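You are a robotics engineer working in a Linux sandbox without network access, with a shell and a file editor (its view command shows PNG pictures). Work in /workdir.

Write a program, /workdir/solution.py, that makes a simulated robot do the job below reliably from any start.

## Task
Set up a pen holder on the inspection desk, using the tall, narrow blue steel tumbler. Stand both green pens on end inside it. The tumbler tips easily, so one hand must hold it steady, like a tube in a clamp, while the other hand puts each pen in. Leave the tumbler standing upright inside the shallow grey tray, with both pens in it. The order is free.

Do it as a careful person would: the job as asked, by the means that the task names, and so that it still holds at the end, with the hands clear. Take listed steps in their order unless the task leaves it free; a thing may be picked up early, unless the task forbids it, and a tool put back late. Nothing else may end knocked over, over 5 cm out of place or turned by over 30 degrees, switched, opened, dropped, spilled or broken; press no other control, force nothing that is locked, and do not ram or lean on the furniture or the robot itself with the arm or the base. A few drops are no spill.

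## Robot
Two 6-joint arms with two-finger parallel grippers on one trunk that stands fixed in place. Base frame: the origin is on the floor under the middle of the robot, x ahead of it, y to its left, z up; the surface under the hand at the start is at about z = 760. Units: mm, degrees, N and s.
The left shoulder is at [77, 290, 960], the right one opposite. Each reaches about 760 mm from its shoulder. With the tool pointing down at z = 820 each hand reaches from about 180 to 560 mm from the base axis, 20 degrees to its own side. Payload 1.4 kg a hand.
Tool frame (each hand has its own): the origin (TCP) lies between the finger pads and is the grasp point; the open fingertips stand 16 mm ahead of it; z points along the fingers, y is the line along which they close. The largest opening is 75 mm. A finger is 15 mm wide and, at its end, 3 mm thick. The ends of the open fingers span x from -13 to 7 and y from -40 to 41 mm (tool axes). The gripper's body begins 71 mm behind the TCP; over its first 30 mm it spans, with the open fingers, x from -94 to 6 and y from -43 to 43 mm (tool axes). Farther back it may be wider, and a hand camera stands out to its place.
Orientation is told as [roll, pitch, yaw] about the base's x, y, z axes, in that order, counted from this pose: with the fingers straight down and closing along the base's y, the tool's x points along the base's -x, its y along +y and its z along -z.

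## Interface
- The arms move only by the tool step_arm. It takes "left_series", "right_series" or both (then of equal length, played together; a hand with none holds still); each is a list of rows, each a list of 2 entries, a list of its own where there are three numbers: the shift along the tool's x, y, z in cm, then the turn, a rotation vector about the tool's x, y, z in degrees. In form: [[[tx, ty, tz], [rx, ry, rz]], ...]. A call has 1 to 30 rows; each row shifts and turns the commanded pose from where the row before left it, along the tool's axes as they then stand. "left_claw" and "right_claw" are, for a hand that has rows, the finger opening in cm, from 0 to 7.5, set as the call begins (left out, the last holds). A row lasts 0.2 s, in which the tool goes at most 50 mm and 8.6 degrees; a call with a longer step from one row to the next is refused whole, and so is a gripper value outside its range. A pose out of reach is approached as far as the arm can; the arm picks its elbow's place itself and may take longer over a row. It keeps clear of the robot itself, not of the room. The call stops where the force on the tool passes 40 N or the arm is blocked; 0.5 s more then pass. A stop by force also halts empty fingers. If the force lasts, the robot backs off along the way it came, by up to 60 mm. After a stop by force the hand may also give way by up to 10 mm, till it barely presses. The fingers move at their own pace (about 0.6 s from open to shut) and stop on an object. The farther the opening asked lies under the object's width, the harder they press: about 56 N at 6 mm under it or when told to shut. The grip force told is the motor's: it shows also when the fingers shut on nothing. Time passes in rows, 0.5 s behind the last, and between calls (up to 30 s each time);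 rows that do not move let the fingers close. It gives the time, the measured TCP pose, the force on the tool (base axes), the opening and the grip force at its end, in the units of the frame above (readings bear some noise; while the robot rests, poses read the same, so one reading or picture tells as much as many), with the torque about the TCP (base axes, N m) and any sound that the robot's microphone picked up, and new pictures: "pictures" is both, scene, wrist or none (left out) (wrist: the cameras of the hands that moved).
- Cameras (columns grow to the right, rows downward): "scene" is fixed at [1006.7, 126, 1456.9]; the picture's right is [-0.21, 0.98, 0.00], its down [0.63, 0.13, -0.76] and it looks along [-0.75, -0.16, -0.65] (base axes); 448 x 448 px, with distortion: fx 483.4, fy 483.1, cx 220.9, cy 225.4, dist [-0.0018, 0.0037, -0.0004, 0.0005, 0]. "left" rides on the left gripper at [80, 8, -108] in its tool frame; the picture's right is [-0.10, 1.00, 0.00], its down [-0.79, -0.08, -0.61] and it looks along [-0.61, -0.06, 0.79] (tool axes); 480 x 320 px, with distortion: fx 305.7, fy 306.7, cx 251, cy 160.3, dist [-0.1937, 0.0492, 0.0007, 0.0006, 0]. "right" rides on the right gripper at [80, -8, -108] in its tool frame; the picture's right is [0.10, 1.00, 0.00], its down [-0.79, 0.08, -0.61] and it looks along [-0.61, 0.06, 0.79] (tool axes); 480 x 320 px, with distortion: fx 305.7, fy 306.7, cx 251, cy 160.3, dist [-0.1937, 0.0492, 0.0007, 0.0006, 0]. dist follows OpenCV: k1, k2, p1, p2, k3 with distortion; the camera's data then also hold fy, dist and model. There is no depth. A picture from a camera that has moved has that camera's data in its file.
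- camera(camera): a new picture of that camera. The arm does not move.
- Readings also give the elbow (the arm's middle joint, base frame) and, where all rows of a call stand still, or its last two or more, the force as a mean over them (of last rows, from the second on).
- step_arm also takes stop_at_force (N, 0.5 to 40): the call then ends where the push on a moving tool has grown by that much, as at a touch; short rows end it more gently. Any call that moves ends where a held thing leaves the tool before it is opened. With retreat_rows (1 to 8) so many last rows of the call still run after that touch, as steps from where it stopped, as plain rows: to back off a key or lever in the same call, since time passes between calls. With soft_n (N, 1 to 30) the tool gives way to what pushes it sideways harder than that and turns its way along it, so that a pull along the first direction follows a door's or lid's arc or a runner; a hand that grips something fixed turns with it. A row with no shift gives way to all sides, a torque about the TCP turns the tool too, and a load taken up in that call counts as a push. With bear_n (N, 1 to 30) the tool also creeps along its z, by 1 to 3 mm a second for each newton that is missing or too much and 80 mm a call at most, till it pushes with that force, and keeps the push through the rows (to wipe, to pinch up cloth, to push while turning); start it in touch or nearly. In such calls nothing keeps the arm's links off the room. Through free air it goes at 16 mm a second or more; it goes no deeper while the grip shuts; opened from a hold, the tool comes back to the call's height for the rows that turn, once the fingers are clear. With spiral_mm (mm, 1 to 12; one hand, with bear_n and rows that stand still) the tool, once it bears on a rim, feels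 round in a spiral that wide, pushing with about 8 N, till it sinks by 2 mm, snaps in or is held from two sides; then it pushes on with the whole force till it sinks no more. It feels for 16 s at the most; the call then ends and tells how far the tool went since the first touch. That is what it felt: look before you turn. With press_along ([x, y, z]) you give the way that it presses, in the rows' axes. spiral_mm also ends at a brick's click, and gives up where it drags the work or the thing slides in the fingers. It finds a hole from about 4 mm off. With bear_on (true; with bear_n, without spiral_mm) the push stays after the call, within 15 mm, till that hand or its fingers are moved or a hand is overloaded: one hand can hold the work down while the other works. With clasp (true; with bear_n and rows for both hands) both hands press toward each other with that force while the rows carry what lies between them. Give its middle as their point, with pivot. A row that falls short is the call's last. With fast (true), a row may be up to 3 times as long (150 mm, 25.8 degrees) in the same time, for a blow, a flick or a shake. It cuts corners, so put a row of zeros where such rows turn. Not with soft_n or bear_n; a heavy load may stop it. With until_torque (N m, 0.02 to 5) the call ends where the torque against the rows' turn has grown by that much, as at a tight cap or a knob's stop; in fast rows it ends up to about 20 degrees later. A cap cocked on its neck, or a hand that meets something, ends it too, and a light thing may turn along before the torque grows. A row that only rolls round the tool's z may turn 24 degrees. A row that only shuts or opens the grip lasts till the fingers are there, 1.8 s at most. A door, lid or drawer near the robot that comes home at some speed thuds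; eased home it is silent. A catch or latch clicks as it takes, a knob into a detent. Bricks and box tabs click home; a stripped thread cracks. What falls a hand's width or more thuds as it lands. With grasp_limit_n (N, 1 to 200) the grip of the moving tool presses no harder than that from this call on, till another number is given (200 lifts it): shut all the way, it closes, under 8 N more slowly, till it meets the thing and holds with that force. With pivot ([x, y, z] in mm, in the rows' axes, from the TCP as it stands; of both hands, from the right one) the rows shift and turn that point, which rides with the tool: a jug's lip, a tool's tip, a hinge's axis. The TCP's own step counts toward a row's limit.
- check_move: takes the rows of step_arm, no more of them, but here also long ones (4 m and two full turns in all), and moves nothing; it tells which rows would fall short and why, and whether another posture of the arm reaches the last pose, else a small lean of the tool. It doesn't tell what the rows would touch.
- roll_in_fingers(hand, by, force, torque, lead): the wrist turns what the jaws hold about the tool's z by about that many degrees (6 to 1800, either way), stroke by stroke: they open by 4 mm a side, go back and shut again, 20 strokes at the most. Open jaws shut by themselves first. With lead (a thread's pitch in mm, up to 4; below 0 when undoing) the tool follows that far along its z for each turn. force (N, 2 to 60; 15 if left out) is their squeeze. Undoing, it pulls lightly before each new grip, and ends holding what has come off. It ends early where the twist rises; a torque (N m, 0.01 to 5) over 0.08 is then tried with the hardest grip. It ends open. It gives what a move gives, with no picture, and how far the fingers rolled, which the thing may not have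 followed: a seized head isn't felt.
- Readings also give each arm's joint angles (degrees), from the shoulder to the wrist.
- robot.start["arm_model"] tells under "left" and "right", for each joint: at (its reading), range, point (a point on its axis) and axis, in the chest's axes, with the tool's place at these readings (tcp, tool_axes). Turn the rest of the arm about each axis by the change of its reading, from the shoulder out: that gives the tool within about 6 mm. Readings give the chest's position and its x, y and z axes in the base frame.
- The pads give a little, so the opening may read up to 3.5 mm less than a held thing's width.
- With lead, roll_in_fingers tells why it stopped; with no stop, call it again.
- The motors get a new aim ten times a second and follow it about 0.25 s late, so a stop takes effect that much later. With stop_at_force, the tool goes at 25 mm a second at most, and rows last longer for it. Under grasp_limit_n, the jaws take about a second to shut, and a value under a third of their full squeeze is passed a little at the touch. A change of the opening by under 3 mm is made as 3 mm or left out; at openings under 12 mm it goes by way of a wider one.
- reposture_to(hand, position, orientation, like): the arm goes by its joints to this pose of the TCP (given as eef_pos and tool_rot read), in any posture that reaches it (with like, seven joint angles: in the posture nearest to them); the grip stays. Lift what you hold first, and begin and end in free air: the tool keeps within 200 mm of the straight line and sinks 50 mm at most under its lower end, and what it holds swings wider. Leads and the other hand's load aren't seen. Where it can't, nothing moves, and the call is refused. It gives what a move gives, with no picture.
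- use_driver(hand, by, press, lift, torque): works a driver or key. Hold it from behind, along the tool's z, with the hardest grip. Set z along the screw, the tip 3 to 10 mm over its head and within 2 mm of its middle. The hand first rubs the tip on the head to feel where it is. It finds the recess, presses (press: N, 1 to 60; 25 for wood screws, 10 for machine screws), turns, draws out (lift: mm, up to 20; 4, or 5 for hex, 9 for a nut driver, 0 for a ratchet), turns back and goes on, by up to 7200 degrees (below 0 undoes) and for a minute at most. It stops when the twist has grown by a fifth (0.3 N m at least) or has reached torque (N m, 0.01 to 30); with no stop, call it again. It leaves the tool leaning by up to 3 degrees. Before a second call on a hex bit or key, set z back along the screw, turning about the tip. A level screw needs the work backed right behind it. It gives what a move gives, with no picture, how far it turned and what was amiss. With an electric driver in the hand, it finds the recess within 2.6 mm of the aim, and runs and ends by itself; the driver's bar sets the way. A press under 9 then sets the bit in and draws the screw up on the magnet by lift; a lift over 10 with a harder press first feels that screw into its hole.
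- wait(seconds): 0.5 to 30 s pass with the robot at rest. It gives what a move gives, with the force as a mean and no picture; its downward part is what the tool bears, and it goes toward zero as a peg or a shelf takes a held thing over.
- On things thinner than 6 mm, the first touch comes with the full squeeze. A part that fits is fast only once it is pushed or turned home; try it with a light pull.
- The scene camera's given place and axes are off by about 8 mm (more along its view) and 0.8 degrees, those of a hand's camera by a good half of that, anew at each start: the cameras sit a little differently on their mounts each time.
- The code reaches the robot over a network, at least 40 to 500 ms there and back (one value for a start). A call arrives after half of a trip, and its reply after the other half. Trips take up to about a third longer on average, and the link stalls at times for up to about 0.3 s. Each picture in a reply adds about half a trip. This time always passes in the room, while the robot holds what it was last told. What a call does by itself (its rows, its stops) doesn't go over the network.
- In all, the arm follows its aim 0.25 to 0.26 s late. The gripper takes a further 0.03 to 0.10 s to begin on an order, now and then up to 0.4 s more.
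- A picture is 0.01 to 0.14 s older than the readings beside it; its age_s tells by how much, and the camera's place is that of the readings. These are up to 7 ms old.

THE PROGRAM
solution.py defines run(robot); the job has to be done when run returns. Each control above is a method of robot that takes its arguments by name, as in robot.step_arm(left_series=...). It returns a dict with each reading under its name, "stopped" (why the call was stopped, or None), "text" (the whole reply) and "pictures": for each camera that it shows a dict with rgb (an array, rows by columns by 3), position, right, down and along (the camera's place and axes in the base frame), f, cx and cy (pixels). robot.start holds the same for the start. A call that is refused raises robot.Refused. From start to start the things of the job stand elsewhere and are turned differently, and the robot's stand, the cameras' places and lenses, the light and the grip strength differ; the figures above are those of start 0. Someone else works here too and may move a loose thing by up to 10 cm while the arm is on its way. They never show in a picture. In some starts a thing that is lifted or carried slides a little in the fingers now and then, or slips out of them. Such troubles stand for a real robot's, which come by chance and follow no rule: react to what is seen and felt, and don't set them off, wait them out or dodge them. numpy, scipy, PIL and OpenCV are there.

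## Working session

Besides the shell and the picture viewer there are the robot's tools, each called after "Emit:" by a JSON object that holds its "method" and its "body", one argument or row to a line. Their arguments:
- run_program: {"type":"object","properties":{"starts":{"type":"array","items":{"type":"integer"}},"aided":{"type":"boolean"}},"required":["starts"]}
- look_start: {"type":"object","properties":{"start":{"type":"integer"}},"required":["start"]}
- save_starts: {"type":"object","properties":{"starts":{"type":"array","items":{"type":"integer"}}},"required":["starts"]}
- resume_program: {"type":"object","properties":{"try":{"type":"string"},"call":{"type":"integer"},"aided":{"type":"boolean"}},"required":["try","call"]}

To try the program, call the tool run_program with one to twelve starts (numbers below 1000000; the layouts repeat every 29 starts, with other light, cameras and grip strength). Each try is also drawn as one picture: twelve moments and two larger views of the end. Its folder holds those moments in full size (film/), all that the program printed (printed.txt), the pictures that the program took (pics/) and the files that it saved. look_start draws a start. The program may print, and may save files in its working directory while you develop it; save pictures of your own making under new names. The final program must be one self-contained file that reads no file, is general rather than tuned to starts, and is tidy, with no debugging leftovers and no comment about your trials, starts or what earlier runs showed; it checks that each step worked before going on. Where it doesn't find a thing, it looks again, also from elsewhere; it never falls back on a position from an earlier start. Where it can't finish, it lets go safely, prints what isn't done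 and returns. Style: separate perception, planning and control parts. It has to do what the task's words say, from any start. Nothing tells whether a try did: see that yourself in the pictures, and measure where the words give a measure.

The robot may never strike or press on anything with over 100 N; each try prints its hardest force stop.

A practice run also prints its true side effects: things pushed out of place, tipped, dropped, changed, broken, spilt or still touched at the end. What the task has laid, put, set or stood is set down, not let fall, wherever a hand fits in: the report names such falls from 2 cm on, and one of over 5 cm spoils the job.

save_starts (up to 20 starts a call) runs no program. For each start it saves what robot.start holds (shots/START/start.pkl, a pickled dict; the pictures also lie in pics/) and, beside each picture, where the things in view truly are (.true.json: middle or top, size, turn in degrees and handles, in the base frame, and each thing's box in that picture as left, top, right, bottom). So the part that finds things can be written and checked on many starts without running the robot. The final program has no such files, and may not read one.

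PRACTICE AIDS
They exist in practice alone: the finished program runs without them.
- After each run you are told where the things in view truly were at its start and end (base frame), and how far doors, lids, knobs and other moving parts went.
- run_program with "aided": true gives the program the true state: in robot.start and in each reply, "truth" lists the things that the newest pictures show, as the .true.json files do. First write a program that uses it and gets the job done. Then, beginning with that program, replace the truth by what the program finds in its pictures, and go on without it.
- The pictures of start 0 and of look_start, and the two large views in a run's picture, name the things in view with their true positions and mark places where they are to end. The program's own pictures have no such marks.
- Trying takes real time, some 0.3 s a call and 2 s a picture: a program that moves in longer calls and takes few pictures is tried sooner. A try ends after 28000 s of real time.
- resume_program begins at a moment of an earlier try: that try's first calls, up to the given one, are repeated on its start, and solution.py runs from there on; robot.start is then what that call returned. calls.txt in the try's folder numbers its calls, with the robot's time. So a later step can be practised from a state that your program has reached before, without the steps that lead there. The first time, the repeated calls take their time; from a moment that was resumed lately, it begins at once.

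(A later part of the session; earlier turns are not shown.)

```bash
cd /workdir && cat src/c_planning.py
```

```text
# ======================================================================================
# Planning
# ======================================================================================

Posture = namedtuple("Posture", "joints opening")
Band = namedtuple("Band", "front back right")
Plan = namedtuple("Plan", "score joints choice")

PARKED = np.array([-15, 0, 83, 72, 90, 0.0])


def box_gap(points, low, high):
    beyond = np.maximum(low - points, points - high)
    return norm(np.maximum(beyond, 0), axis=-1) + np.minimum(beyond.max(-1), 0)


def cylinder_gap(points, radius, height):
    flat = np.stack([norm(points[..., :2], axis=-1), points[..., Z]], -1)
    return box_gap(flat, [-radius, 0], [radius, height])


def load_spheres(shape, grip):
    """Spheres in the tool frame that cover a held thing; grip is its pose in the tool frame."""
    if shape is Pen:
        centres, radius = Pen.AXIS, Pen.RADIUS
    else:
        centres, radius = np.outer(np.linspace(Tumbler.RADIUS, 145, 4), [0, 0, 1]), Tumbler.RADIUS
    return np.c_[transform(grip, centres), np.full(len(centres), radius)]


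def between(start, end, shares):
    """Poses on the straight way from start to end."""
    change = difference(end, start)
    return np.array([nudge(start, share * change) for share in shares])


def widened(band, tumbler, tray, pens):
    """The band, grown to take in the desk under these things."""
    front, back, right = band
    extents = [(pen @ shift(Pen.BALANCE), 15, Pen.AXIS - [Pen.BALANCE, 0, 0]) for pen in pens]
    extents += [(tumbler, 30, Tumbler.RADIUS * np.r_[np.eye(3), -np.eye(3)]), (tray, 60, Tray.rectangle(Tray.OUTER)[0])]
    for pose, supported, points in extents:
        if pose is not None:
            front, right = min(front, pose[X, 3] - supported), min(right, pose[Y, 3] - 130)
            back = max(back, transform(pose, points)[:, X].max())
    return Band(front, back, right)


class Room(namedtuple("Room", "arms errors postures tumbler tray pens band")):
    """A snapshot of all that an arm has to keep clear of. The band is the strip of desk known to be
    free of other things."""

    def holding(self, hand, joints, opening):
        return self._replace(postures={**self.postures, hand: Posture(joints, opening)})

    def without(self, name):
        return self._replace(pens={other: pen for other, pen in self.pens.items() if other != name},
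                             tumbler=None if name == "tumbler" else self.tumbler)

    def desk_gap(self, points):
        """How far points on the desk lie from the things on it."""
        gaps = [np.full(points.shape[:-1], 1e3)]
        for pose, low, high in [(self.tray, -Tray.OUTER, Tray.OUTER)] + [
                (pen, [Pen.BUTTON, -Pen.RADIUS], [Pen.TIP, Pen.RADIUS]) for pen in self.pens.values()]:
            if pose is not None:
                gaps.append(box_gap(transform(inv(pose), points)[..., :2], low, high))
        if self.tumbler is not None:
            gaps.append(norm((points - position(self.tumbler))[..., :2], axis=-1) - Tumbler.RADIUS)
        return np.min(gaps, 0)

    def slack(self, hand, joints):
        arm = self.arms[hand]
        return np.minimum(arm.slack(joints - self.errors[hand]), arm.slack(joints) + 6)

    def clearance(self, hand, joints, opening, load=None, touching=()):
        """Smallest gap round the arm for each set of joint angles. The fingers and the load may touch
        the obstacles named in touching."""
        joints = np.nan_to_num(joints)
        arm = self.arms[hand]
        centres, radii = arm.spheres(joints, opening)
        in_hand = np.arange(len(radii)) < len(hand_spheres(opening))
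        may_touch = np.arange(len(radii)) < 4 * len(FINGER)
        if load is not None:
            centres = np.concatenate([centres, transform(arm.tool(joints), load[:, :3])], -2)
            radii = np.r_[radii, load[:, 3]]
            in_hand, may_touch = (np.r_[mask, np.ones(len(load), bool)] for mask in (in_hand, may_touch))
        height, beyond = centres[..., Z] - DESK, centres[..., X] - self.band.back - 15
        gaps = {"desk": height,
                "back": np.where(beyond > 0, (height - beyond) / 1.2, 1e3),
                "beam": box_gap(centres, [-150, -400, 790], [135, 400, 895]),
                "pole": norm(centres[..., :2], axis=-1) - 45,
                "shoulder": np.where(in_hand, cylinder_gap(centres - arm.base + [0, 0, 70], 60, 130), 1e3)}
        if self.tumbler is not None:
            gaps["tumbler"] = cylinder_gap(transform(inv(self.tumbler), centres), Tumbler.RADIUS, Tumbler.HEIGHT)
        if self.tray is not None:
            gaps["tray"] = box_gap(transform(inv(self.tray), centres), [*-Tray.OUTER, 0], [*Tray.OUTER, Tray.HEIGHT])
        for name, pen in self.pens.items():
            gaps[name] = box_gap(transform(inv(pen), centres), [Pen.BUTTON, -5, -5], [Pen.TIP, 5, 5])
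        other = HANDS[hand == "left"]
        others, sizes = self.arms[other].spheres(*self.postures[other])
        squares = np.sum(centres ** 2, -1)[..., None] + np.sum(others ** 2, -1) - 2 * centres @ others.T
        gaps["arm"] = (np.sqrt(np.maximum(squares, 0)) - sizes).min(-1) - 8
        return np.min([np.where(may_touch & (name in touching), 1e3, gap - radii).min(-1)
                       for name, gap in gaps.items()], 0)

    def headroom(self, hand, load=None):
        """How far the hand has to rise straight up to be well clear of everything."""
        joints, opening = self.postures[hand]
        heights = np.arange(0, 181, 20.0)
        raised = self.arms[hand].joints(shift(z=heights) @ self.arms[hand].tool(joints))
        gaps = np.where(self.slack(hand, raised) > -3, self.clearance(hand, raised, opening, load), -99)
        return heights[np.argmax(np.minimum(gaps, 45) - heights / 12)]

    def route(self, hand, goal, opening, load=None):
        """Joint angles along a short way to goal that keeps clear of everything; None if there is none."""
        start = self.postures[hand].joints
        ends = self.clearance(hand, np.array([start, goal]), opening, load)
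        share = np.linspace(0, 1, 31)[:, None]
        chance = np.random.default_rng(0)
        bends = np.r_[np.zeros((1, 2, 6)), chance.normal(size=(500, 2, 6)) * np.geomspace(6, 70, 500)[:, None, None]]
        bends[:, 1] = 0.7 * bends[:, 0] + 0.6 * bends[:, 1]
        limits = Arm.LIMITS + self.errors[hand][:, None] + [3, -3]
        best, best_excess = None, -15
        for batch in np.array_split(bends, 25):
            inner = np.clip(start + np.array([[1 / 3], [2 / 3]]) * (goal - start) + batch, *limits.T)
            paths = ((1 - share) ** 3 * start + 3 * (1 - share) ** 2 * share * inner[:, :1]
                     + 3 * (1 - share) * share ** 2 * inner[:, 1:] + share ** 3 * goal)
            tips = position(self.arms[hand].tool(paths))
            wanted = np.minimum(35, np.minimum(ends[0] - 1 + 0.15 * norm(tips - tips[:, :1], axis=-1),
                                               ends[1] - 1 + 0.15 * norm(tips - tips[:, -1:], axis=-1)))
            gaps = self.clearance(hand, paths, opening, load)
            excess = np.where((gaps > np.minimum(wanted, 8)).all(1), (gaps - wanted).min(1), -99)
            if (excess >= 0).any():
                return paths[np.argmax(excess >= 0)]
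            if excess.max() > best_excess:
                best, best_excess = paths[np.argmax(excess)], excess.max()
        return best


def rank(room, hand, poses, opening, cost=0.0, load=None, touching=(), least_gap=8.0):
    """Joint angles and scores of candidates, each a stack of tool poses. The score is the room in the
    joints and round the arm, less a cost; minus infinity where the candidate is not feasible."""
    joints = room.arms[hand].joints(poses)
    slack = room.slack(hand, joints).min(-1)
    gap, reached = np.full(len(poses), -99.0), np.flatnonzero((slack > 3) & np.isfinite(cost))
    for batch in np.array_split(reached, len(reached) // 200 + 1):
        gap[batch] = room.clearance(hand, joints[batch], opening, load, touching).min(-1)
    return joints, np.where(gap > least_gap, -60 / np.maximum(slack, 1) - 120 / np.maximum(gap, 1) - cost, -np.inf)


def best_plan(choices, joints, scores):
    """The best of ranked candidates; None if none is feasible."""
    best = np.argmax(scores)
    return Plan(scores[best], joints[best], [values[best] for values in choices]) if np.isfinite(scores[best]) else None


def best_of(plans):
    """The name and plan with the best score among named plans; both None if there is no plan."""
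    feasible = [(name, plan) for name, plan in plans.items() if plan is not None]
    return max(feasible, key=lambda pair: pair[1].score, default=(None, None))


def plan_view(room, hand, target, opening, depression, azimuth=range(-120, 121, 15)):
    """A posture, above the tumbler's rim, from which the hand's camera sees a point beyond the fingers."""
    azimuth, depression, distance = grid(azimuth, depression, (240, 290, 350, 430))
    eyes = target - distance[:, None] * (turn(Z, azimuth) @ turn(Y, depression))[:, :3, X]
    poses = shift(*eyes.T) @ facing(azimuth, depression + 27) @ shift(*-HAND_CAMERA)
    travel = np.nan_to_num(np.abs(room.arms[hand].joints(poses) - room.postures[hand].joints).max(-1))
    cost = np.where(poses[:, Z, 3] < DESK + Tumbler.HEIGHT + 35, np.inf, travel / 15 + distance / 60)
    return best_plan([azimuth], *rank(room, hand, poses[:, None], opening, cost, least_gap=25))


# ---- The right hand takes a pen by its button end, leaning so that the fingertips can follow it into
# ---- the tumbler. A pen that lies badly for this is first laid down elsewhere.

PEN_ALONG, PEN_DIP = -35.0, 123.0
PEN_OPENING, PEN_RELEASE = 36.0, 18.0
PEN_HOVER, PEN_LIFT = 55.0, 25.0
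PEN_GRIP = 45.0
ON_DESK = ("desk", "back")


def pen_grasp(along=PEN_ALONG, way=1, dip=PEN_DIP, roll=0.0):
    """Tool pose in the pen's frame: the TCP over x = along, the camera's side towards way * x, the
    fingertips on the desk."""
    tool = turn(X, roll) @ facing(90 + 90 * np.asarray(way), dip)
    tips = transform(tool, hand_spheres(2 * Pen.RADIUS)[:FINGERTIP_SPHERES, :3])
    aside = np.sin(np.radians(roll)) * (FINGER[0, 0] * np.sin(np.radians(dip)) - Pen.RADIUS)
    return shift(along, -aside, -Pen.RADIUS - tips[..., Z].min(-1)) @ tool


def rank_picks(room, name, poses, cost):
    """Rank grasps, given as tool poses, with the hovering pose over each."""
    cost = np.where(poses[:, X, 3] < room.band.front + 5, np.inf, cost)
    stages = shift(z=np.array([PEN_HOVER, 0])) @ poses[:, None]
    return rank(room.without(name), "right", stages, PEN_OPENING, cost, touching=ON_DESK)


def edge_cost(room, pens):
    """The cost of lifting pens that lie close to the desk's front edge."""
    return np.maximum(room.band.front + 70 - transform(pens, Pen.AXIS)[..., X].min(-1), 0) / 2.5


def plan_pick(room, name):
    """A grasp from which the pen can go straight into the tumbler."""
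    dip, roll = grid([PEN_DIP, PEN_DIP - 6], [-7, 0, 7])
    pen, grasps = room.pens[name], pen_grasp(dip=dip, roll=roll)
    cost = (PEN_DIP - dip) / 2 + abs(roll) / 3 + edge_cost(room, pen)
    return best_plan([grasps], *rank_picks(room, name, pen @ grasps, cost))


def rank_relay_grasps(room, name):
    along, way, dip, roll = grid(Pen.BALANCE + np.array([-40, 0, 35]), [1, -1], [52, 64, 77, 90, 105],
                                 np.arange(-24, 25, 6))
    grasps = pen_grasp(along, way, dip, roll)
    cost = abs(along - Pen.BALANCE) / 15 + abs(dip - 90) / 30 + (roll / 6) ** 2
    return (grasps, *rank_picks(room, name, room.pens[name] @ grasps, cost))


def pen_places(room):
    """Poses of a pen lying on the desk before the right arm, and their cost: infinite where one is not free."""
    front, back, right = room.band
    x, y, yaw = grid(np.linspace(front + 35, back - 35, 6), np.arange(right, -60, 40), np.arange(0, 360, 20))
    places = shift(x, y, DESK + Pen.REST) @ turn(Z, yaw) @ shift(-Pen.BALANCE)
    axes = transform(places, Pen.AXIS)
    free = (room.desk_gap(axes) > 35) & (axes[..., X] > front + 15) & (axes[..., X] < back)
    return places, np.where(free.all(1), edge_cost(room, places), np.inf)


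def plan_put_back(room, grip):
    """A place at which to lay down the pen as it is held."""
    places, cost = pen_places(room)
    poses = shift(z=np.array([PEN_HOVER, PEN_LIFT, 0])) @ (places @ inv(grip))[:, None]
    return best_plan([places], *rank(room, "right", poses, PEN_OPENING, cost, touching=ON_DESK))


def plan_relay(room, name):
    """A grasp, and a place to lay the pen down from which it is easy to pick for the tumbler; failing that,
    a place on the way to one."""
    pen, others = room.pens[name], room.without(name)
    places, cost = pen_places(others)
    moves = difference(places, pen)
    effort = (norm(moves[:, :3], axis=1) + abs(moves[:, 5])) / 60
    _, worth = rank_picks(room, name, places @ pen_grasp(), cost + effort)
    easiest = position(places[np.argmax(worth)])
    progress = norm(position(pen) - easiest) - norm(position(places) - easiest, axis=1)
    halfway = np.where(progress > 40, progress / 20 - abs(moves[:, 5]) / 10 - cost - 25, -np.inf)
    grasps, joints, scores = rank_relay_grasps(room, name)
    for merits in (worth, halfway):
        good, plans = np.argsort(-merits)[:60], []
        ways = np.array([between(pen, place, np.linspace(0, 1, 7)) for place in places[good]])
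        ways = np.concatenate([shift(z=PEN_LIFT) @ ways, ways[:, -1:], shift(z=PEN_HOVER) @ ways[:, -1:]], 1)
        for k in np.argsort(-scores)[:16]:
            _, totals = rank(others, "right", ways @ grasps[k], PEN_OPENING, -scores[k] - 2 * merits[good],
                             load_spheres(Pen, inv(grasps[k])), ON_DESK)
            best = np.argmax(totals)
            if np.isfinite(totals[best]):
                plans.append(Plan(totals[best], joints[k], [grasps[k], places[good[best]]]))
        if plans:
            return max(plans, key=lambda plan: plan.score)
    return None


Insertion = namedtuple("Insertion", "beside raised over entering entered home")


def insertion(tumbler, grip, azimuth):
    """Tool poses that take a held pen, tip first, down into the tumbler. They are laid out by the
    fingertips' corner: how far it is short of the axis, how high over the rim, and the pen's tilt."""
    corner = transform(inv(grip), [[FINGER_EDGE, 0, FINGER[0, 0]]])[0, X]
    length = Pen.TIP - corner
    stages = [(100, 25, 0), (100, length + 22, 0), (0, length + 22, 0), (0, length - 25, 0), (0, 25, 5), (-6, -22, 12)]
    mouth = shift(*position(tumbler @ shift(z=Tumbler.HEIGHT))) @ turn(Z, azimuth)
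    return Insertion(*[mouth @ shift(-short, 0, height) @ turn(Y, 90 + tilt) @ turn(X, 180) @ shift(-corner) @ inv(grip)
                       for short, height, tilt in stages])


def plan_insertion(room, grip, failed=()):
    """The side from which to put a held pen in, by preference not near an azimuth at which this has failed."""
    azimuth = np.arange(-15, 136, 5.0)
    poses = np.stack(insertion(room.tumbler, grip, azimuth), 1)
    cost = sum(np.maximum(20 - abs(azimuth - other), 0) / 2 for other in failed)
    return best_plan([azimuth], *rank(room, "right", poses, 2 * Pen.RADIUS, cost, load_spheres(Pen, grip),
                                      ("tumbler",)))


def sits_well(grip, taken):
    """Whether a held pen has kept close enough to the grip in which it was taken."""
    pivot = norm(difference(grip, taken)[3:])
    return pivot < 16 and position(inv(grip))[X] < PEN_ALONG + 10


# ---- The left hand holds the tumbler from the side, just under its shoulder.

WIDE, CLAMPED = 75.0, 66.0
CLAMP_HEIGHT, CLAMP_DIP, CLAMP_DEPTH = 115.0, 18.0, 3.0
STANDOFFS = (120.0, 62.0, 34.0, 0.0)
LOW_LIFT, HIGH_LIFT, LEG = 18.0, Tray.HEIGHT + 18, 65.0


def standing(foot, azimuth):
    """The tumbler's pose with its x axis pointing the way the left hand's fingers do."""
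    return shift(*np.moveaxis(foot, -1, 0)) @ turn(Z, azimuth)


def side_grasp(standoff=0.0):
    """Tool pose in the tumbler's frame; on the way there it is higher and steeper the farther off it is."""
    far = np.maximum(np.asarray(standoff) - STANDOFFS[1], 0)
    height = CLAMP_HEIGHT + 0.12 * standoff + 0.6 * far
    return shift(CLAMP_DEPTH - standoff, 0, height) @ facing(0, CLAMP_DIP + 0.45 * far)


def plan_clamp(room):
    azimuth = np.arange(-115, 31, 5.0)
    poses = standing(position(room.tumbler), azimuth)[:, None] @ side_grasp(np.array(STANDOFFS))
    return best_plan([azimuth], *rank(room, "left", poses, WIDE, abs(azimuth + 85) / 8, touching=("tumbler",)))


def rank_carries(room, start, feet, azimuth, cost, last):
    """Rank places to carry the tumbler to; last is a further tool pose in its frame that must be reached."""
    share = np.linspace(0, 1, 5)
    ways = standing(position(start) + share[:, None] * (feet - position(start))[:, None] + [0, 0, HIGH_LIFT],
                    heading(start) + share * (azimuth - heading(start))[:, None])
    goals = standing(feet, azimuth)
    poses = np.concatenate([ways @ side_grasp(), goals[:, None] @ np.array([last, side_grasp()])], 1)
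    cost = cost + abs(azimuth - heading(start)) / 40
    return (goals, *rank(room.without("tumbler"), "left", poses, CLAMPED, cost))


def rate_work(room):
    """How well the right hand can get at the pens and the tumbler's mouth; minus infinity if it cannot."""
    plan = plan_insertion(room, inv(pen_grasp()))
    return -np.inf if plan is None else plan.score + sum(rate_pen(room, name) for name in room.pens)


def rate_pen(room, name):
    pick = plan_pick(room, name)
    rating = max(-np.inf if pick is None else pick.score, rank_relay_grasps(room, name)[2].max() - 8)
    if rating < -35:
        rating = max(rating, rank_relay_grasps(room.holding("left", PARKED, PEN_OPENING), name)[2].max() - 25)
    return max(rating, -90)


def plan_workplace(room, start):
    """A better place for the left hand to hold the tumbler while it is filled; None if it is best left."""
    band = room.band
    x, y, azimuth = grid(np.linspace(band.front + 40, band.back - 40, 7), np.arange(-140, 200, 30),
                         [-105, -90, -75, -60])
    x, y = (np.r_[values, np.full(4, value)] for values, value in ((x, start[X, 3]), (y, start[Y, 3])))
    azimuth = np.r_[azimuth, azimuth[:4]]
    feet = np.stack(np.broadcast_arrays(x, y, DESK), -1)
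    cost = np.where(room.without("tumbler").desk_gap(feet) > Tumbler.RADIUS + 20,
                    6 + norm(feet - position(start), axis=1) / 50, np.inf)
    goals, joints, scores = rank_carries(room, start, feet, azimuth, cost, side_grasp())
    slack = np.clip(room.slack("left", room.postures["left"].joints), 1, None)
    best, best_score = None, rate_work(room) - 60 / slack - 6
    crowding = sum(np.maximum(200 - norm(feet - position(pen), axis=1), 0) / 10 for pen in room.pens.values())
    for k in np.argsort(crowding - scores)[:60]:
        if scores[k] - 8 - 5 * len(room.pens) > best_score:
            score = scores[k] + rate_work(room._replace(tumbler=goals[k]).holding("left", joints[k, -1], CLAMPED))
            if score > best_score:
                best, best_score = goals[k], score
    return best


def plan_fetch(room, held, relaid):
    """What to do next about the pens, as a kind of step, a pen's name and a plan: "move" the tumbler from its held
    pose, "pick" a pen for it, "relay" one, or "make way" with the left hand for a relay. The kind is None if
    nothing helps."""
    workplace = plan_workplace(room, held) if rate_work(room) < -20 * (1 + len(room.pens)) else None
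    if workplace is not None:
        return "move", None, workplace
    name, pick = best_of({name: plan_pick(room, name) for name in room.pens})
    if pick is not None and (pick.score > -18 or name == relaid):
        return "pick", name, pick
    other, relay = best_of({name: plan_relay(room, name) for name in room.pens})
    if relay is not None:
        return "relay", other, relay
    if pick is not None:
        return "pick", name, pick
    name, relay = best_of({name: plan_relay(room.holding("left", PARKED, PEN_OPENING), name) for name in room.pens})
    return relay and "make way", name, relay


def plan_delivery(room, start):
    """How far along the tray and at what azimuth the tumbler is to stand, with room for the hand to draw back."""
    along, azimuth = grid([-28, -14, 0, 14, 28], np.arange(-115, 46, 5.0))
    feet = transform(room.tray, np.stack(np.broadcast_arrays(along, 0, Tray.FLOOR), -1))
    _, joints, scores = rank_carries(room, start, feet, azimuth, abs(along) / 6, side_grasp(STANDOFFS[1]))
    return best_plan([along, azimuth], joints, scores)


def next_leg(room, pose, goal):
    """The next way point for the carried tumbler: low over the desk, higher near the tray, and straight up
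    where it hangs too low. None once it hangs upright over its goal."""
    way = (position(goal) - position(pose)) * [1, 1, 0]
    shares = np.linspace(0, LEG / max(norm(way), LEG), 13)
    gaps = room._replace(pens={}).desk_gap(position(pose) + np.outer(shares, way)) - Tumbler.RADIUS
    near = gaps < np.clip(gaps[0] - 1, 0, 25)
    high = near[:13 if pose[Z, 3] > DESK + Tray.HEIGHT else 4].any()
    share = shares[-1 if high or not near.any() else np.argmax(near) - 1]
    rise = DESK + (HIGH_LIFT if high else LOW_LIFT) - pose[Z, 3]
    if rise > 7:
        return shift(z=rise) @ pose
    if norm(way) < 6 and lean(pose) < 3 and abs(heading(goal) - heading(pose)) < 5:
        return None
    azimuth = heading(pose) + share * (heading(goal) - heading(pose))
    return standing(position(pose) + share * way + [0, 0, rise], azimuth)


def in_mouth(tumbler, pen):
    """Whether a pen's tip is inside the tumbler."""
    tip = position(inv(tumbler) @ pen @ shift(Pen.TIP))
    return tip[Z] < Tumbler.HEIGHT and norm(tip[:2]) < Tumbler.MOUTH


def over_mouth(tumbler, pen):
    """Whether a pen that fell from here might well land in the tumbler."""
    return norm(position(inv(tumbler) @ pen @ shift(Pen.TIP))[:2]) < 2 * Tumbler.MOUTH


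def in_tray(tray, tumbler):
    return bool((abs(position(inv(tray) @ tumbler)[:2]) < Tray.INNER - Tumbler.RADIUS + 8).all())
```

```bash
cd /workdir && awk '/^ *(9[0-9]|1[0-5][0-9]) /,0' runs/014_start26/trace.txt | head -150 | cut -c1-260
```

```text
(no output)
```

```bash
cd /workdir && grep -n "Setback\|offset\|fetch\|pointing\|touched" runs/014_start26/trace.txt | cut -c1-220 | sed -n 1,140p
```

```text
11:      pointing pen 1 0 -0.13
12:      pointing pen 2 0 0.12
17:      pointing pen 2 0.12 0.35
18:      pointing pen 1 0.13 0.25
23:      pointing pen 2 0.35 0.6
24:      pointing pen 1 0.25 0.41
32:      pointing pen 1 0.41 0.46
33:      pointing pen 2 0.5 0.57
74:      pointing pen 1 0.46 0.55
75:      pointing pen 2 0.5 0.58
76:  fetch relay pen 1 -22.672350457568676 {'pen 1': (array([ 465.9, -263.4,  765.2]), 2), 'pen 2': (array([327.2, -53.5, 765.7]), 105)}
85:Setback: the pen is not where it was.
94:      pointing pen 2 0.5 0.57
95:      pointing pen 1 0 -0.09
101:      pointing pen 1 0.09 0.18
102:      pointing pen 2 0.5 0.57
103:  fetch relay pen 1 -23.90622771463752 {'pen 1': (array([ 435.8, -204.3,  765. ]), 2), 'pen 2': (array([327.1, -53.4, 765.8]), 104)}
111:      pointing pen 1 0.18 0.55
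112:      offset 55.0 [-2.2  1.  -3.5  0.2  0.1 -0.3]
121:      pointing pen 1 0.5 0.95
122:      offset 20 [ 0.3  0.3 -0.8 -0.3 -0.1  0.2]
128:      touched 3.3829223859153217
132:      pointing pen 1 0.5 1.01
133:      offset 0 [ 1.2  0.7  2.3 -0.1  0.4  0.3]
145:      touched 1.6113530772437343
153:      pointing pen 2 0.5 0.57
154:      pointing pen 1 0.5 0.54
155:  fetch pick pen 1 -5.842061964041391 {'pen 1': (array([ 414.9, -256.6,  765. ]), 81), 'pen 2': (array([327.5, -52.8, 765.8]), 104)}
164:      pointing pen 1 0.5 0.69
165:      offset 55.0 [-1.5 -7.6  0.8 -0.2 -0.6  0.7]
172:      pointing pen 1 0.5 0.69
173:      offset 20 [ 0.1  1.7  2.2 -0.5 -0.5 -0.1]
182:      touched 5.502021000191007
186:      pointing pen 1 0.5 0.68
187:      offset 0 [-1.9 -1.8  7.1 -0.6 -0.5  0.2]
259:      pointing pen 2 0.5 0.57
260:  fetch relay pen 2 -32.33389784792299 {'pen 2': (array([327.2, -52.2, 765.9]), 104)}
267:      pointing pen 2 0.5 0.57
268:      offset 55.0 [-0.1 -0.7  0.1 -0.4 -0.1 -0.2]
276:      pointing pen 2 0.5 0.25
277:      offset 20 [-0.2 -0.2 -0.8 -0.1  0.1  0.1]
283:      touched -3.091285346231416
286:      pointing pen 2 0.25 0.77
287:      offset 0 [ 2.9  0.7 -5.4  0.9  0.8 -0.2]
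289:Setback: the fingers missed the pen.
297:      pointing pen 2 0.5 0.59
302:      pointing pen 2 0.5 0.59
303:  fetch relay pen 2 -31.381878113673814 {'pen 2': (array([325.4, -54.1, 765.9]), 105)}
310:      pointing pen 2 0.5 0.33
311:      offset 55.0 [ 0.2 -4.8 -0.8 -0.6 -0.2  0.3]
319:      pointing pen 2 0.33 0.07
320:      offset 20 [ 0.2 -1.5 -1.1  0.1 -0.2  0.2]
328:      touched -5.553028232825795
331:      pointing pen 2 0.07 -0.07
332:      offset 0 [-39.7  -1.7  -7.7  -0.4   1.1 179.8]
333:Setback: the pen has been moved.
340:      pointing pen 2 0.07 -0.02
345:      pointing pen 2 0.02 0.11
346:  fetch relay pen 2 -31.15200476805081 {'pen 2': (array([325.3, -54.3, 765.9]), 105)}
353:      pointing pen 2 0.11 -0.1
354:      offset 55.0 [-42.1  -2.    1.5   0.2   0.  179.8]
355:Setback: the pen has been moved.
362:      pointing pen 2 0.1 0.01
367:      pointing pen 2 0.01 -0.08
368:  fetch relay pen 2 -31.147493982660936 {'pen 2': (array([325.5, -54.6, 766. ]), 104)}
375:      pointing pen 2 0.08 -0.14
376:      offset 55.0 [ -39.6   -3.    -1.2   -0.1   -0.  -179.9]
377:Setback: the pen has been moved.
384:      pointing pen 2 0.14 0.04
389:      pointing pen 2 0.04 -0.05
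390:  fetch relay pen 2 -31.197905134507483 {'pen 2': (array([325.5, -54.6, 766. ]), 104)}
397:      pointing pen 2 0.05 -0.16
398:      offset 55.0 [ -39.9   -2.2   -0.4    0.2    0.1 -180. ]
399:Setback: the pen has been moved.
406:      pointing pen 2 0.16 0.07
411:      pointing pen 2 0.07 -0.02
412:  fetch relay pen 2 -31.226111930852944 {'pen 2': (array([325.3, -54.6, 766. ]), 103)}
419:      pointing pen 2 0.02 -0.19
420:      offset 55.0 [-39.    0.    0.6   0.   -0.3 179.5]
421:Setback: the pen has been moved.
428:      pointing pen 2 0.19 0.1
433:      pointing pen 2 0.1 0.01
434:  fetch relay pen 2 -33.582248312748376 {'pen 2': (array([325.4, -54.4, 766. ]), -77)}
442:      pointing pen 2 0.01 -0.16
443:      offset 55.0 [-113.9    4.3    0.4    0.2    0.   179.5]
444:Setback: the pen has been moved.
451:      pointing pen 2 0.16 0.25
456:      pointing pen 2 0.25 0.34
457:  fetch relay pen 2 -31.233328027475103 {'pen 2': (array([325.7, -54. , 766. ]), 104)}
465:      pointing pen 2 0.34 0.13
466:      offset 55.0 [-0.3 -1.6  0.3 -0.2  0.1 -0.2]
474:      pointing pen 2 0.13 0.16
475:      offset 20 [-4.3  0.1 -8.   1.6 -0.8  0. ]
483:      touched -12.5265565930506
486:      pointing pen 2 0.16 0.48
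487:      offset 0 [ 6.9 -0.9 -8.2 -2.   1.7 -0.1]
499:      touched -9.935166590786366
506:  fetch pick pen 2 -6.030189133395624 {'pen 2': (array([ 418.7, -173.2,  765. ]), 100)}
514:      pointing pen 2 0.48 0.61
515:      offset 55.0 [-7.4 -3.7  5.6 -0.8 -0.9 -1. ]
521:      pointing pen 2 0.5 0.69
522:      offset 20 [-2.1  2.   2.2 -0.3 -0.9 -0.2]
532:      touched -6.1009457768526545
535:      pointing pen 2 0.5 0.67
536:      offset 0 [-0.8  1.2 -6.   0.4 -0.8 -0.6]
642:      touched 4.965821219257009
645:Setback: the tumbler slid in the fingers and was set down.
737:      touched 1.823838274518721
```

```bash
cd /workdir && sed -n 255,360p runs/014_start26/trace.txt | cut -c1-200; grep -n "def pointing" -A28 src/b_perception.py
```

```text
    #89 camera scene ('mbler', 460, -36, 850, -55, 0) ('pen', 462, -29, 837, -106, 86) ('pen', 325, -33, 765, 104, 0) (' tray', 421, 181, 780, -122, 0)
      fuse tumbler share 1.00/30 surprise 1 
      fuse tray share 0.98/63 surprise 0 
      fuse pen 2 share 1.00/21 surprise 2 
      pointing pen 2 0.5 0.57
  fetch relay pen 2 -32.33389784792299 {'pen 2': (array([327.2, -52.2, 765.9]), 104)}
    #90 r n13 {'right_claw': 3.6} t 139.4 [323.1, -37.1, 843.7] F [-1.0, -0.8, 0.6] w 35.8 0.1 
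      settle [  2.1   3.  -12.   -0.6   0.4   0.3]
    #91 r n3  t 140.6 [325.2, -34.8, 831.3] F [-0.5, -1.6, 2.5] w 35.8 0.0 
      settle [-0.   0.7  0.3 -0.2  0.4  0. ]
    #92 camera right ('mbler', 460, -36, 850, -55, 0) ('pen', 462, -29, 837, -106, 86) ('pen', 325, -33, 765, 104, 0) (' tray', 421, 181, 780, -122, 0)
      fuse pen 2 share 1.00/16 surprise 1 
      pointing pen 2 0.5 0.57
      offset 55.0 [-0.1 -0.7  0.1 -0.4 -0.1 -0.2]
      settle [ -0.7  -0.1 -35.1  -0.2   0.4   0.2]
    #93 r n5  t 142.5 [326.0, -33.7, 797.6] F [-0.2, -1.0, 3.3] w 35.8 0.0 
      settle [-1.6 -1.2 -1.7  0.1  0.3 -0.1]
    #94 r n3  t 143.8 [324.5, -34.6, 795.4] F [0.4, -0.2, 1.4] w 35.8 0.1 
      settle [-0.1 -0.3  0.5  0.1  0.1 -0.1]
    #95 camera right ('mbler', 460, -36, 850, -55, 0) ('pen', 462, -29, 837, -106, 86) ('pen', 325, -33, 765, 104, 0) (' tray', 421, 181, 780, -122, 0)
      fuse pen 2 share 0.94/29 surprise 5 
      pointing pen 2 0.5 0.25
      offset 20 [-0.2 -0.2 -0.8 -0.1  0.1  0.1]
      settle [-0.3  0.1 -8.8  0.1  0.1 -0.1]
    #96 r n3  t 145.2 [324.5, -34.7, 786.4] F [-0.1, 0.0, 2.3] w 35.8 0.1 
      settle [-0.3  0.2  0.1  0.1  0.1 -0.1]
    #97 r n7 {'bear_n': 3} t 147.3 [323.7, -34.9, 774.3] F [-0.6, -1.25, 4.94] w 35.8 0.8 
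    #98 r n7 {'bear_n': 3} t 149.3 [323.7, -34.9, 774.3] F [-1.12, -2.04, 6.88] w 35.8 0.4 
      touched -3.091285346231416
    #99 camera right ('mbler', 460, -36, 850, -55, 0) ('pen', 462, -29, 837, -106, 86) ('pen', 325, -33, 765, 104, 0) (' tray', 421, 181, 780, -122, 0)
      fuse pen 2 share 0.89/32 surprise 11 
      pointing pen 2 0.25 0.77
      offset 0 [ 2.9  0.7 -5.4  0.9  0.8 -0.2]
    #100 r n7 {'bear_n': 2, 'grasp_limit_n': 22, 'right_claw': 0.0} t 156.4 [320.4, -36.3, 773.6] F [-2.19, -2.8, 5.86] w 15.7 16.8 
Setback: the fingers missed the pen.
    #101 r n2  t 157.4 [320.0, -36.1, 773.6] F [-2.67, -2.69, 5.74] w 15.5 17.3 
    #102 r n4 {'right_claw': 1.8} t 159.8 [317.8, -37.3, 774.0] F [-0.98, -0.25, 0.07] w 18.2 0.0 
    #103 r n13  t 163.1 [319.1, -36.4, 920.4] F [0.5, -0.2, -1.2] w 18.2 0.0 
    #104 camera scene ('mbler', 460, -37, 850, -55, 0) ('pen', 462, -29, 837, -106, 86) ('pen', 317, -35, 766, 104, 72) (' tray', 421, 181, 780, -122, 0)
      fuse tumbler share 1.00/30 surprise 1 
      fuse tray share 0.98/63 surprise 1 
      fuse pen 2 share 1.00/20 surprise 5 
      pointing pen 2 0.5 0.59
    #105 camera scene ('mbler', 460, -37, 850, -55, 0) ('pen', 462, -29, 837, -106, 86) ('pen', 317, -35, 766, 104, 72) (' tray', 421, 181, 780, -122, 0)
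      fuse tumbler share 1.00/30 surprise 1 
      fuse tray share 0.97/62 surprise 0 
      fuse pen 2 share 1.00/20 surprise 3 
      pointing pen 2 0.5 0.59
  fetch relay pen 2 -31.381878113673814 {'pen 2': (array([325.4, -54.1, 765.9]), 105)}
    #106 r n6 {'right_claw': 3.6} t 166.1 [326.4, -34.0, 846.8] F [-0.7, 0.3, 1.6] w 36.2 0.1 
      settle [ -1.6  -3.8 -11.7  -0.7   1.1   0.2]
    #107 r n3  t 167.3 [324.2, -39.3, 832.5] F [-2.6, 0.4, 1.2] w 36.2 0.0 
      settle [ 0.6  1.6  2.5  0.4  0.1 -0.1]
    #108 camera right ('mbler', 460, -37, 850, -55, 0) ('pen', 462, -29, 837, -106, 86) ('pen', 317, -35, 766, 104, 72) (' tray', 421, 181, 780, -122, 0)
      fuse pen 2 share 1.00/16 surprise 3 
      pointing pen 2 0.5 0.33
      offset 55.0 [ 0.2 -4.8 -0.8 -0.6 -0.2  0.3]
      settle [ -4.5  -1.4 -34.2  -0.3   0.5  -0.3]
    #109 r n5  t 169.3 [322.8, -40.9, 799.2] F [0.7, -0.2, 1.6] w 36.2 0.2 
      settle [-3.   0.3 -0.9 -0.2  0.3 -0.1]
    #110 r n3  t 170.5 [319.8, -40.9, 797.2] F [1.4, -1.1, 0.7] w 36.2 0.0 
      settle [-0.   0.3  1.  -0.2  0.  -0.1]
    #111 camera right ('mbler', 460, -37, 850, -55, 0) ('pen', 462, -29, 837, -106, 86) ('pen', 317, -35, 766, 104, 72) (' tray', 421, 181, 780, -122, 0)
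      fuse pen 2 share 0.93/27 surprise 1 
      pointing pen 2 0.33 0.07
      offset 20 [ 0.2 -1.5 -1.1  0.1 -0.2  0.2]
      settle [-1.4 -0.6 -8.5 -0.2 -0.2 -0.2]
    #112 r n3  t 172.0 [318.9, -41.5, 790.6] F [1.8, -1.2, 4.0] w 36.2 0.1 
      settle [-0.5  0.  -1.9  0.2 -0.3  0.4]
    #113 r n3  t 173.2 [318.7, -41.3, 788.4] F [0.7, -0.1, 2.0] w 36.2 0.1 
      settle [-0.2 -0.2  0.3 -0.1  0.1  0. ]
    #114 r n7 {'bear_n': 3} t 175.2 [318.0, -42.0, 774.2] F [-0.09, -1.19, 4.99] w 36.2 0.4 
    #115 r n7 {'bear_n': 3} t 177.2 [318.0, -41.9, 774.2] F [-1.01, -1.86, 6.95] w 36.2 0.3 
      touched -5.553028232825795
    #116 camera right ('mbler', 460, -37, 850, -55, 0) ('pen', 462, -29, 837, -106, 86) ('pen', 317, -35, 766, 104, 72) (' tray', 421, 181, 780, -122, 0)
      fuse pen 2 share 0.92/33 surprise 6 
      pointing pen 2 0.07 -0.07
      offset 0 [-39.7  -1.7  -7.7  -0.4   1.1 179.8]
Setback: the pen has been moved.
    #117 r n2  t 178.6 [318.0, -41.9, 774.2] F [-1.04, -2.2, 6.49] w 36.2 0.2 
    #118 r n12  t 181.6 [314.6, -44.1, 897.2] F [-0.3, -1.1, -2.4] w 36.2 0.1 
    #119 camera scene ('mbler', 460, -37, 850, -55, 0) ('pen', 462, -29, 837, -106, 86) ('pen', 317, -35, 766, 104, 72) (' tray', 421, 181, 780, -122, 0)
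      fuse tumbler share 1.00/30 surprise 1 
      fuse tray share 0.98/63 surprise 1 
      fuse pen 2 share 1.00/21 surprise 3 
      pointing pen 2 0.07 -0.02
    #120 camera scene ('mbler', 460, -37, 850, -55, 0) ('pen', 462, -29, 837, -106, 86) ('pen', 317, -35, 766, 104, 72) (' tray', 421, 181, 780, -122, 0)
      fuse tumbler share 1.00/30 surprise 1 
      fuse tray share 0.98/63 surprise 0 
      fuse pen 2 share 1.00/21 surprise 2 
      pointing pen 2 0.02 0.11
  fetch relay pen 2 -31.15200476805081 {'pen 2': (array([325.3, -54.3, 765.9]), 105)}
    #121 r n5 {'right_claw': 3.6} t 184.4 [318.8, -39.2, 844.7] F [0.3, 0.4, 1.3] w 36.2 0.2 
      settle [-1.2 -2.8 -9.3 -1.   0.7 -0.2]
    #122 r n3  t 185.6 [317.3, -41.6, 836.3] F [0.4, -0.7, 1.2] w 36.2 0.0 
      settle [ 0.3 -0.4 -0.8  0.1  0.1  0.1]
    #123 camera right ('mbler', 460, -37, 850, -55, 0) ('pen', 462, -29, 837, -106, 86) ('pen', 317, -35, 766, 104, 72) (' tray', 421, 181, 780, -122, 0)
      fuse pen 2 share 1.00/14 surprise 1 
      pointing pen 2 0.11 -0.1
      offset 55.0 [-42.1  -2.    1.5   0.2   0.  179.8]
Setback: the pen has been moved.
    #124 r n2  t 186.9 [317.3, -41.7, 836.2] F [-0.33, 0.07, 1.4] w 36.2 0.1 
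    #125 r n8  t 189.2 [315.2, -43.7, 905.4] F [-0.1, 0.0, -1.3] w 36.2 0.0 
    #126 camera scene ('mbler', 460, -37, 850, -55, 0) ('pen', 462, -29, 837, -106, 86) ('pen', 317, -35, 766, 104, 72) (' tray', 421, 181, 780, -122, 0)
      fuse tumbler share 1.00/30 surprise 1 
      fuse tray share 0.97/62 surprise 0 
336:    def pointing(cls, picture, pose):
337-        """Evidence that the dark grip lies on the barrel's +x side, negative for the other side."""
338-        across = unit(np.cross([1, 0, 0], position(inv(pose))))
339-        evidence, beside = 0, cls.RADIUS + 0.5 + 4 / picture.scale(pose)
340-        for way in (-1, 1):
341-            axis = np.outer(way * np.linspace(cls.GRIP[0] + 10, cls.GRIP[1], 10), [1, 0, 0])
342-            points = transform(pose, axis[:, None] + np.outer([-beside, -3.5, -1.2, 1.2, 3.5, beside], across))
343-            values = sample(picture.bright, picture.pixels(points))
344-            dark = np.clip(values[:, ::5].min(1) - values[:, 1:5].min(1), 0, 0.3)
345-            evidence += way * np.where(picture.shows(points)[:, 1:5].all(1), dark - 0.1, 0).mean()
346-        return evidence * picture.scale(pose)
347-
348-
349-class Tray:
350-    """Frame: middle of the underside, x along the long side."""
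351-
352-    OUTER, INNER = np.array([100.0, 75.0]), np.array([82.5, 57.5])
353-    HEIGHT, FLOOR = 40.0, 8.0
354-    MIDDLE, REACH, CONTRAST, PLAY = 40.0, 7.0, 0.05, (0.4, 0.4, 0.4)
355-    REST, SPREAD = 0.0, (60, 60, 0.5, 0.1, 0.1, 30)
356-
357-    @staticmethod
358-    def feature(picture):
359-        return picture.bright
360-
361-    @classmethod
362-    def rectangle(cls, half):
363-        along, side = grid(np.linspace(-0.9, 0.9, 16), [-1, 1])
364-        points = np.r_[np.c_[along, side], np.c_[side, along]] * half
```

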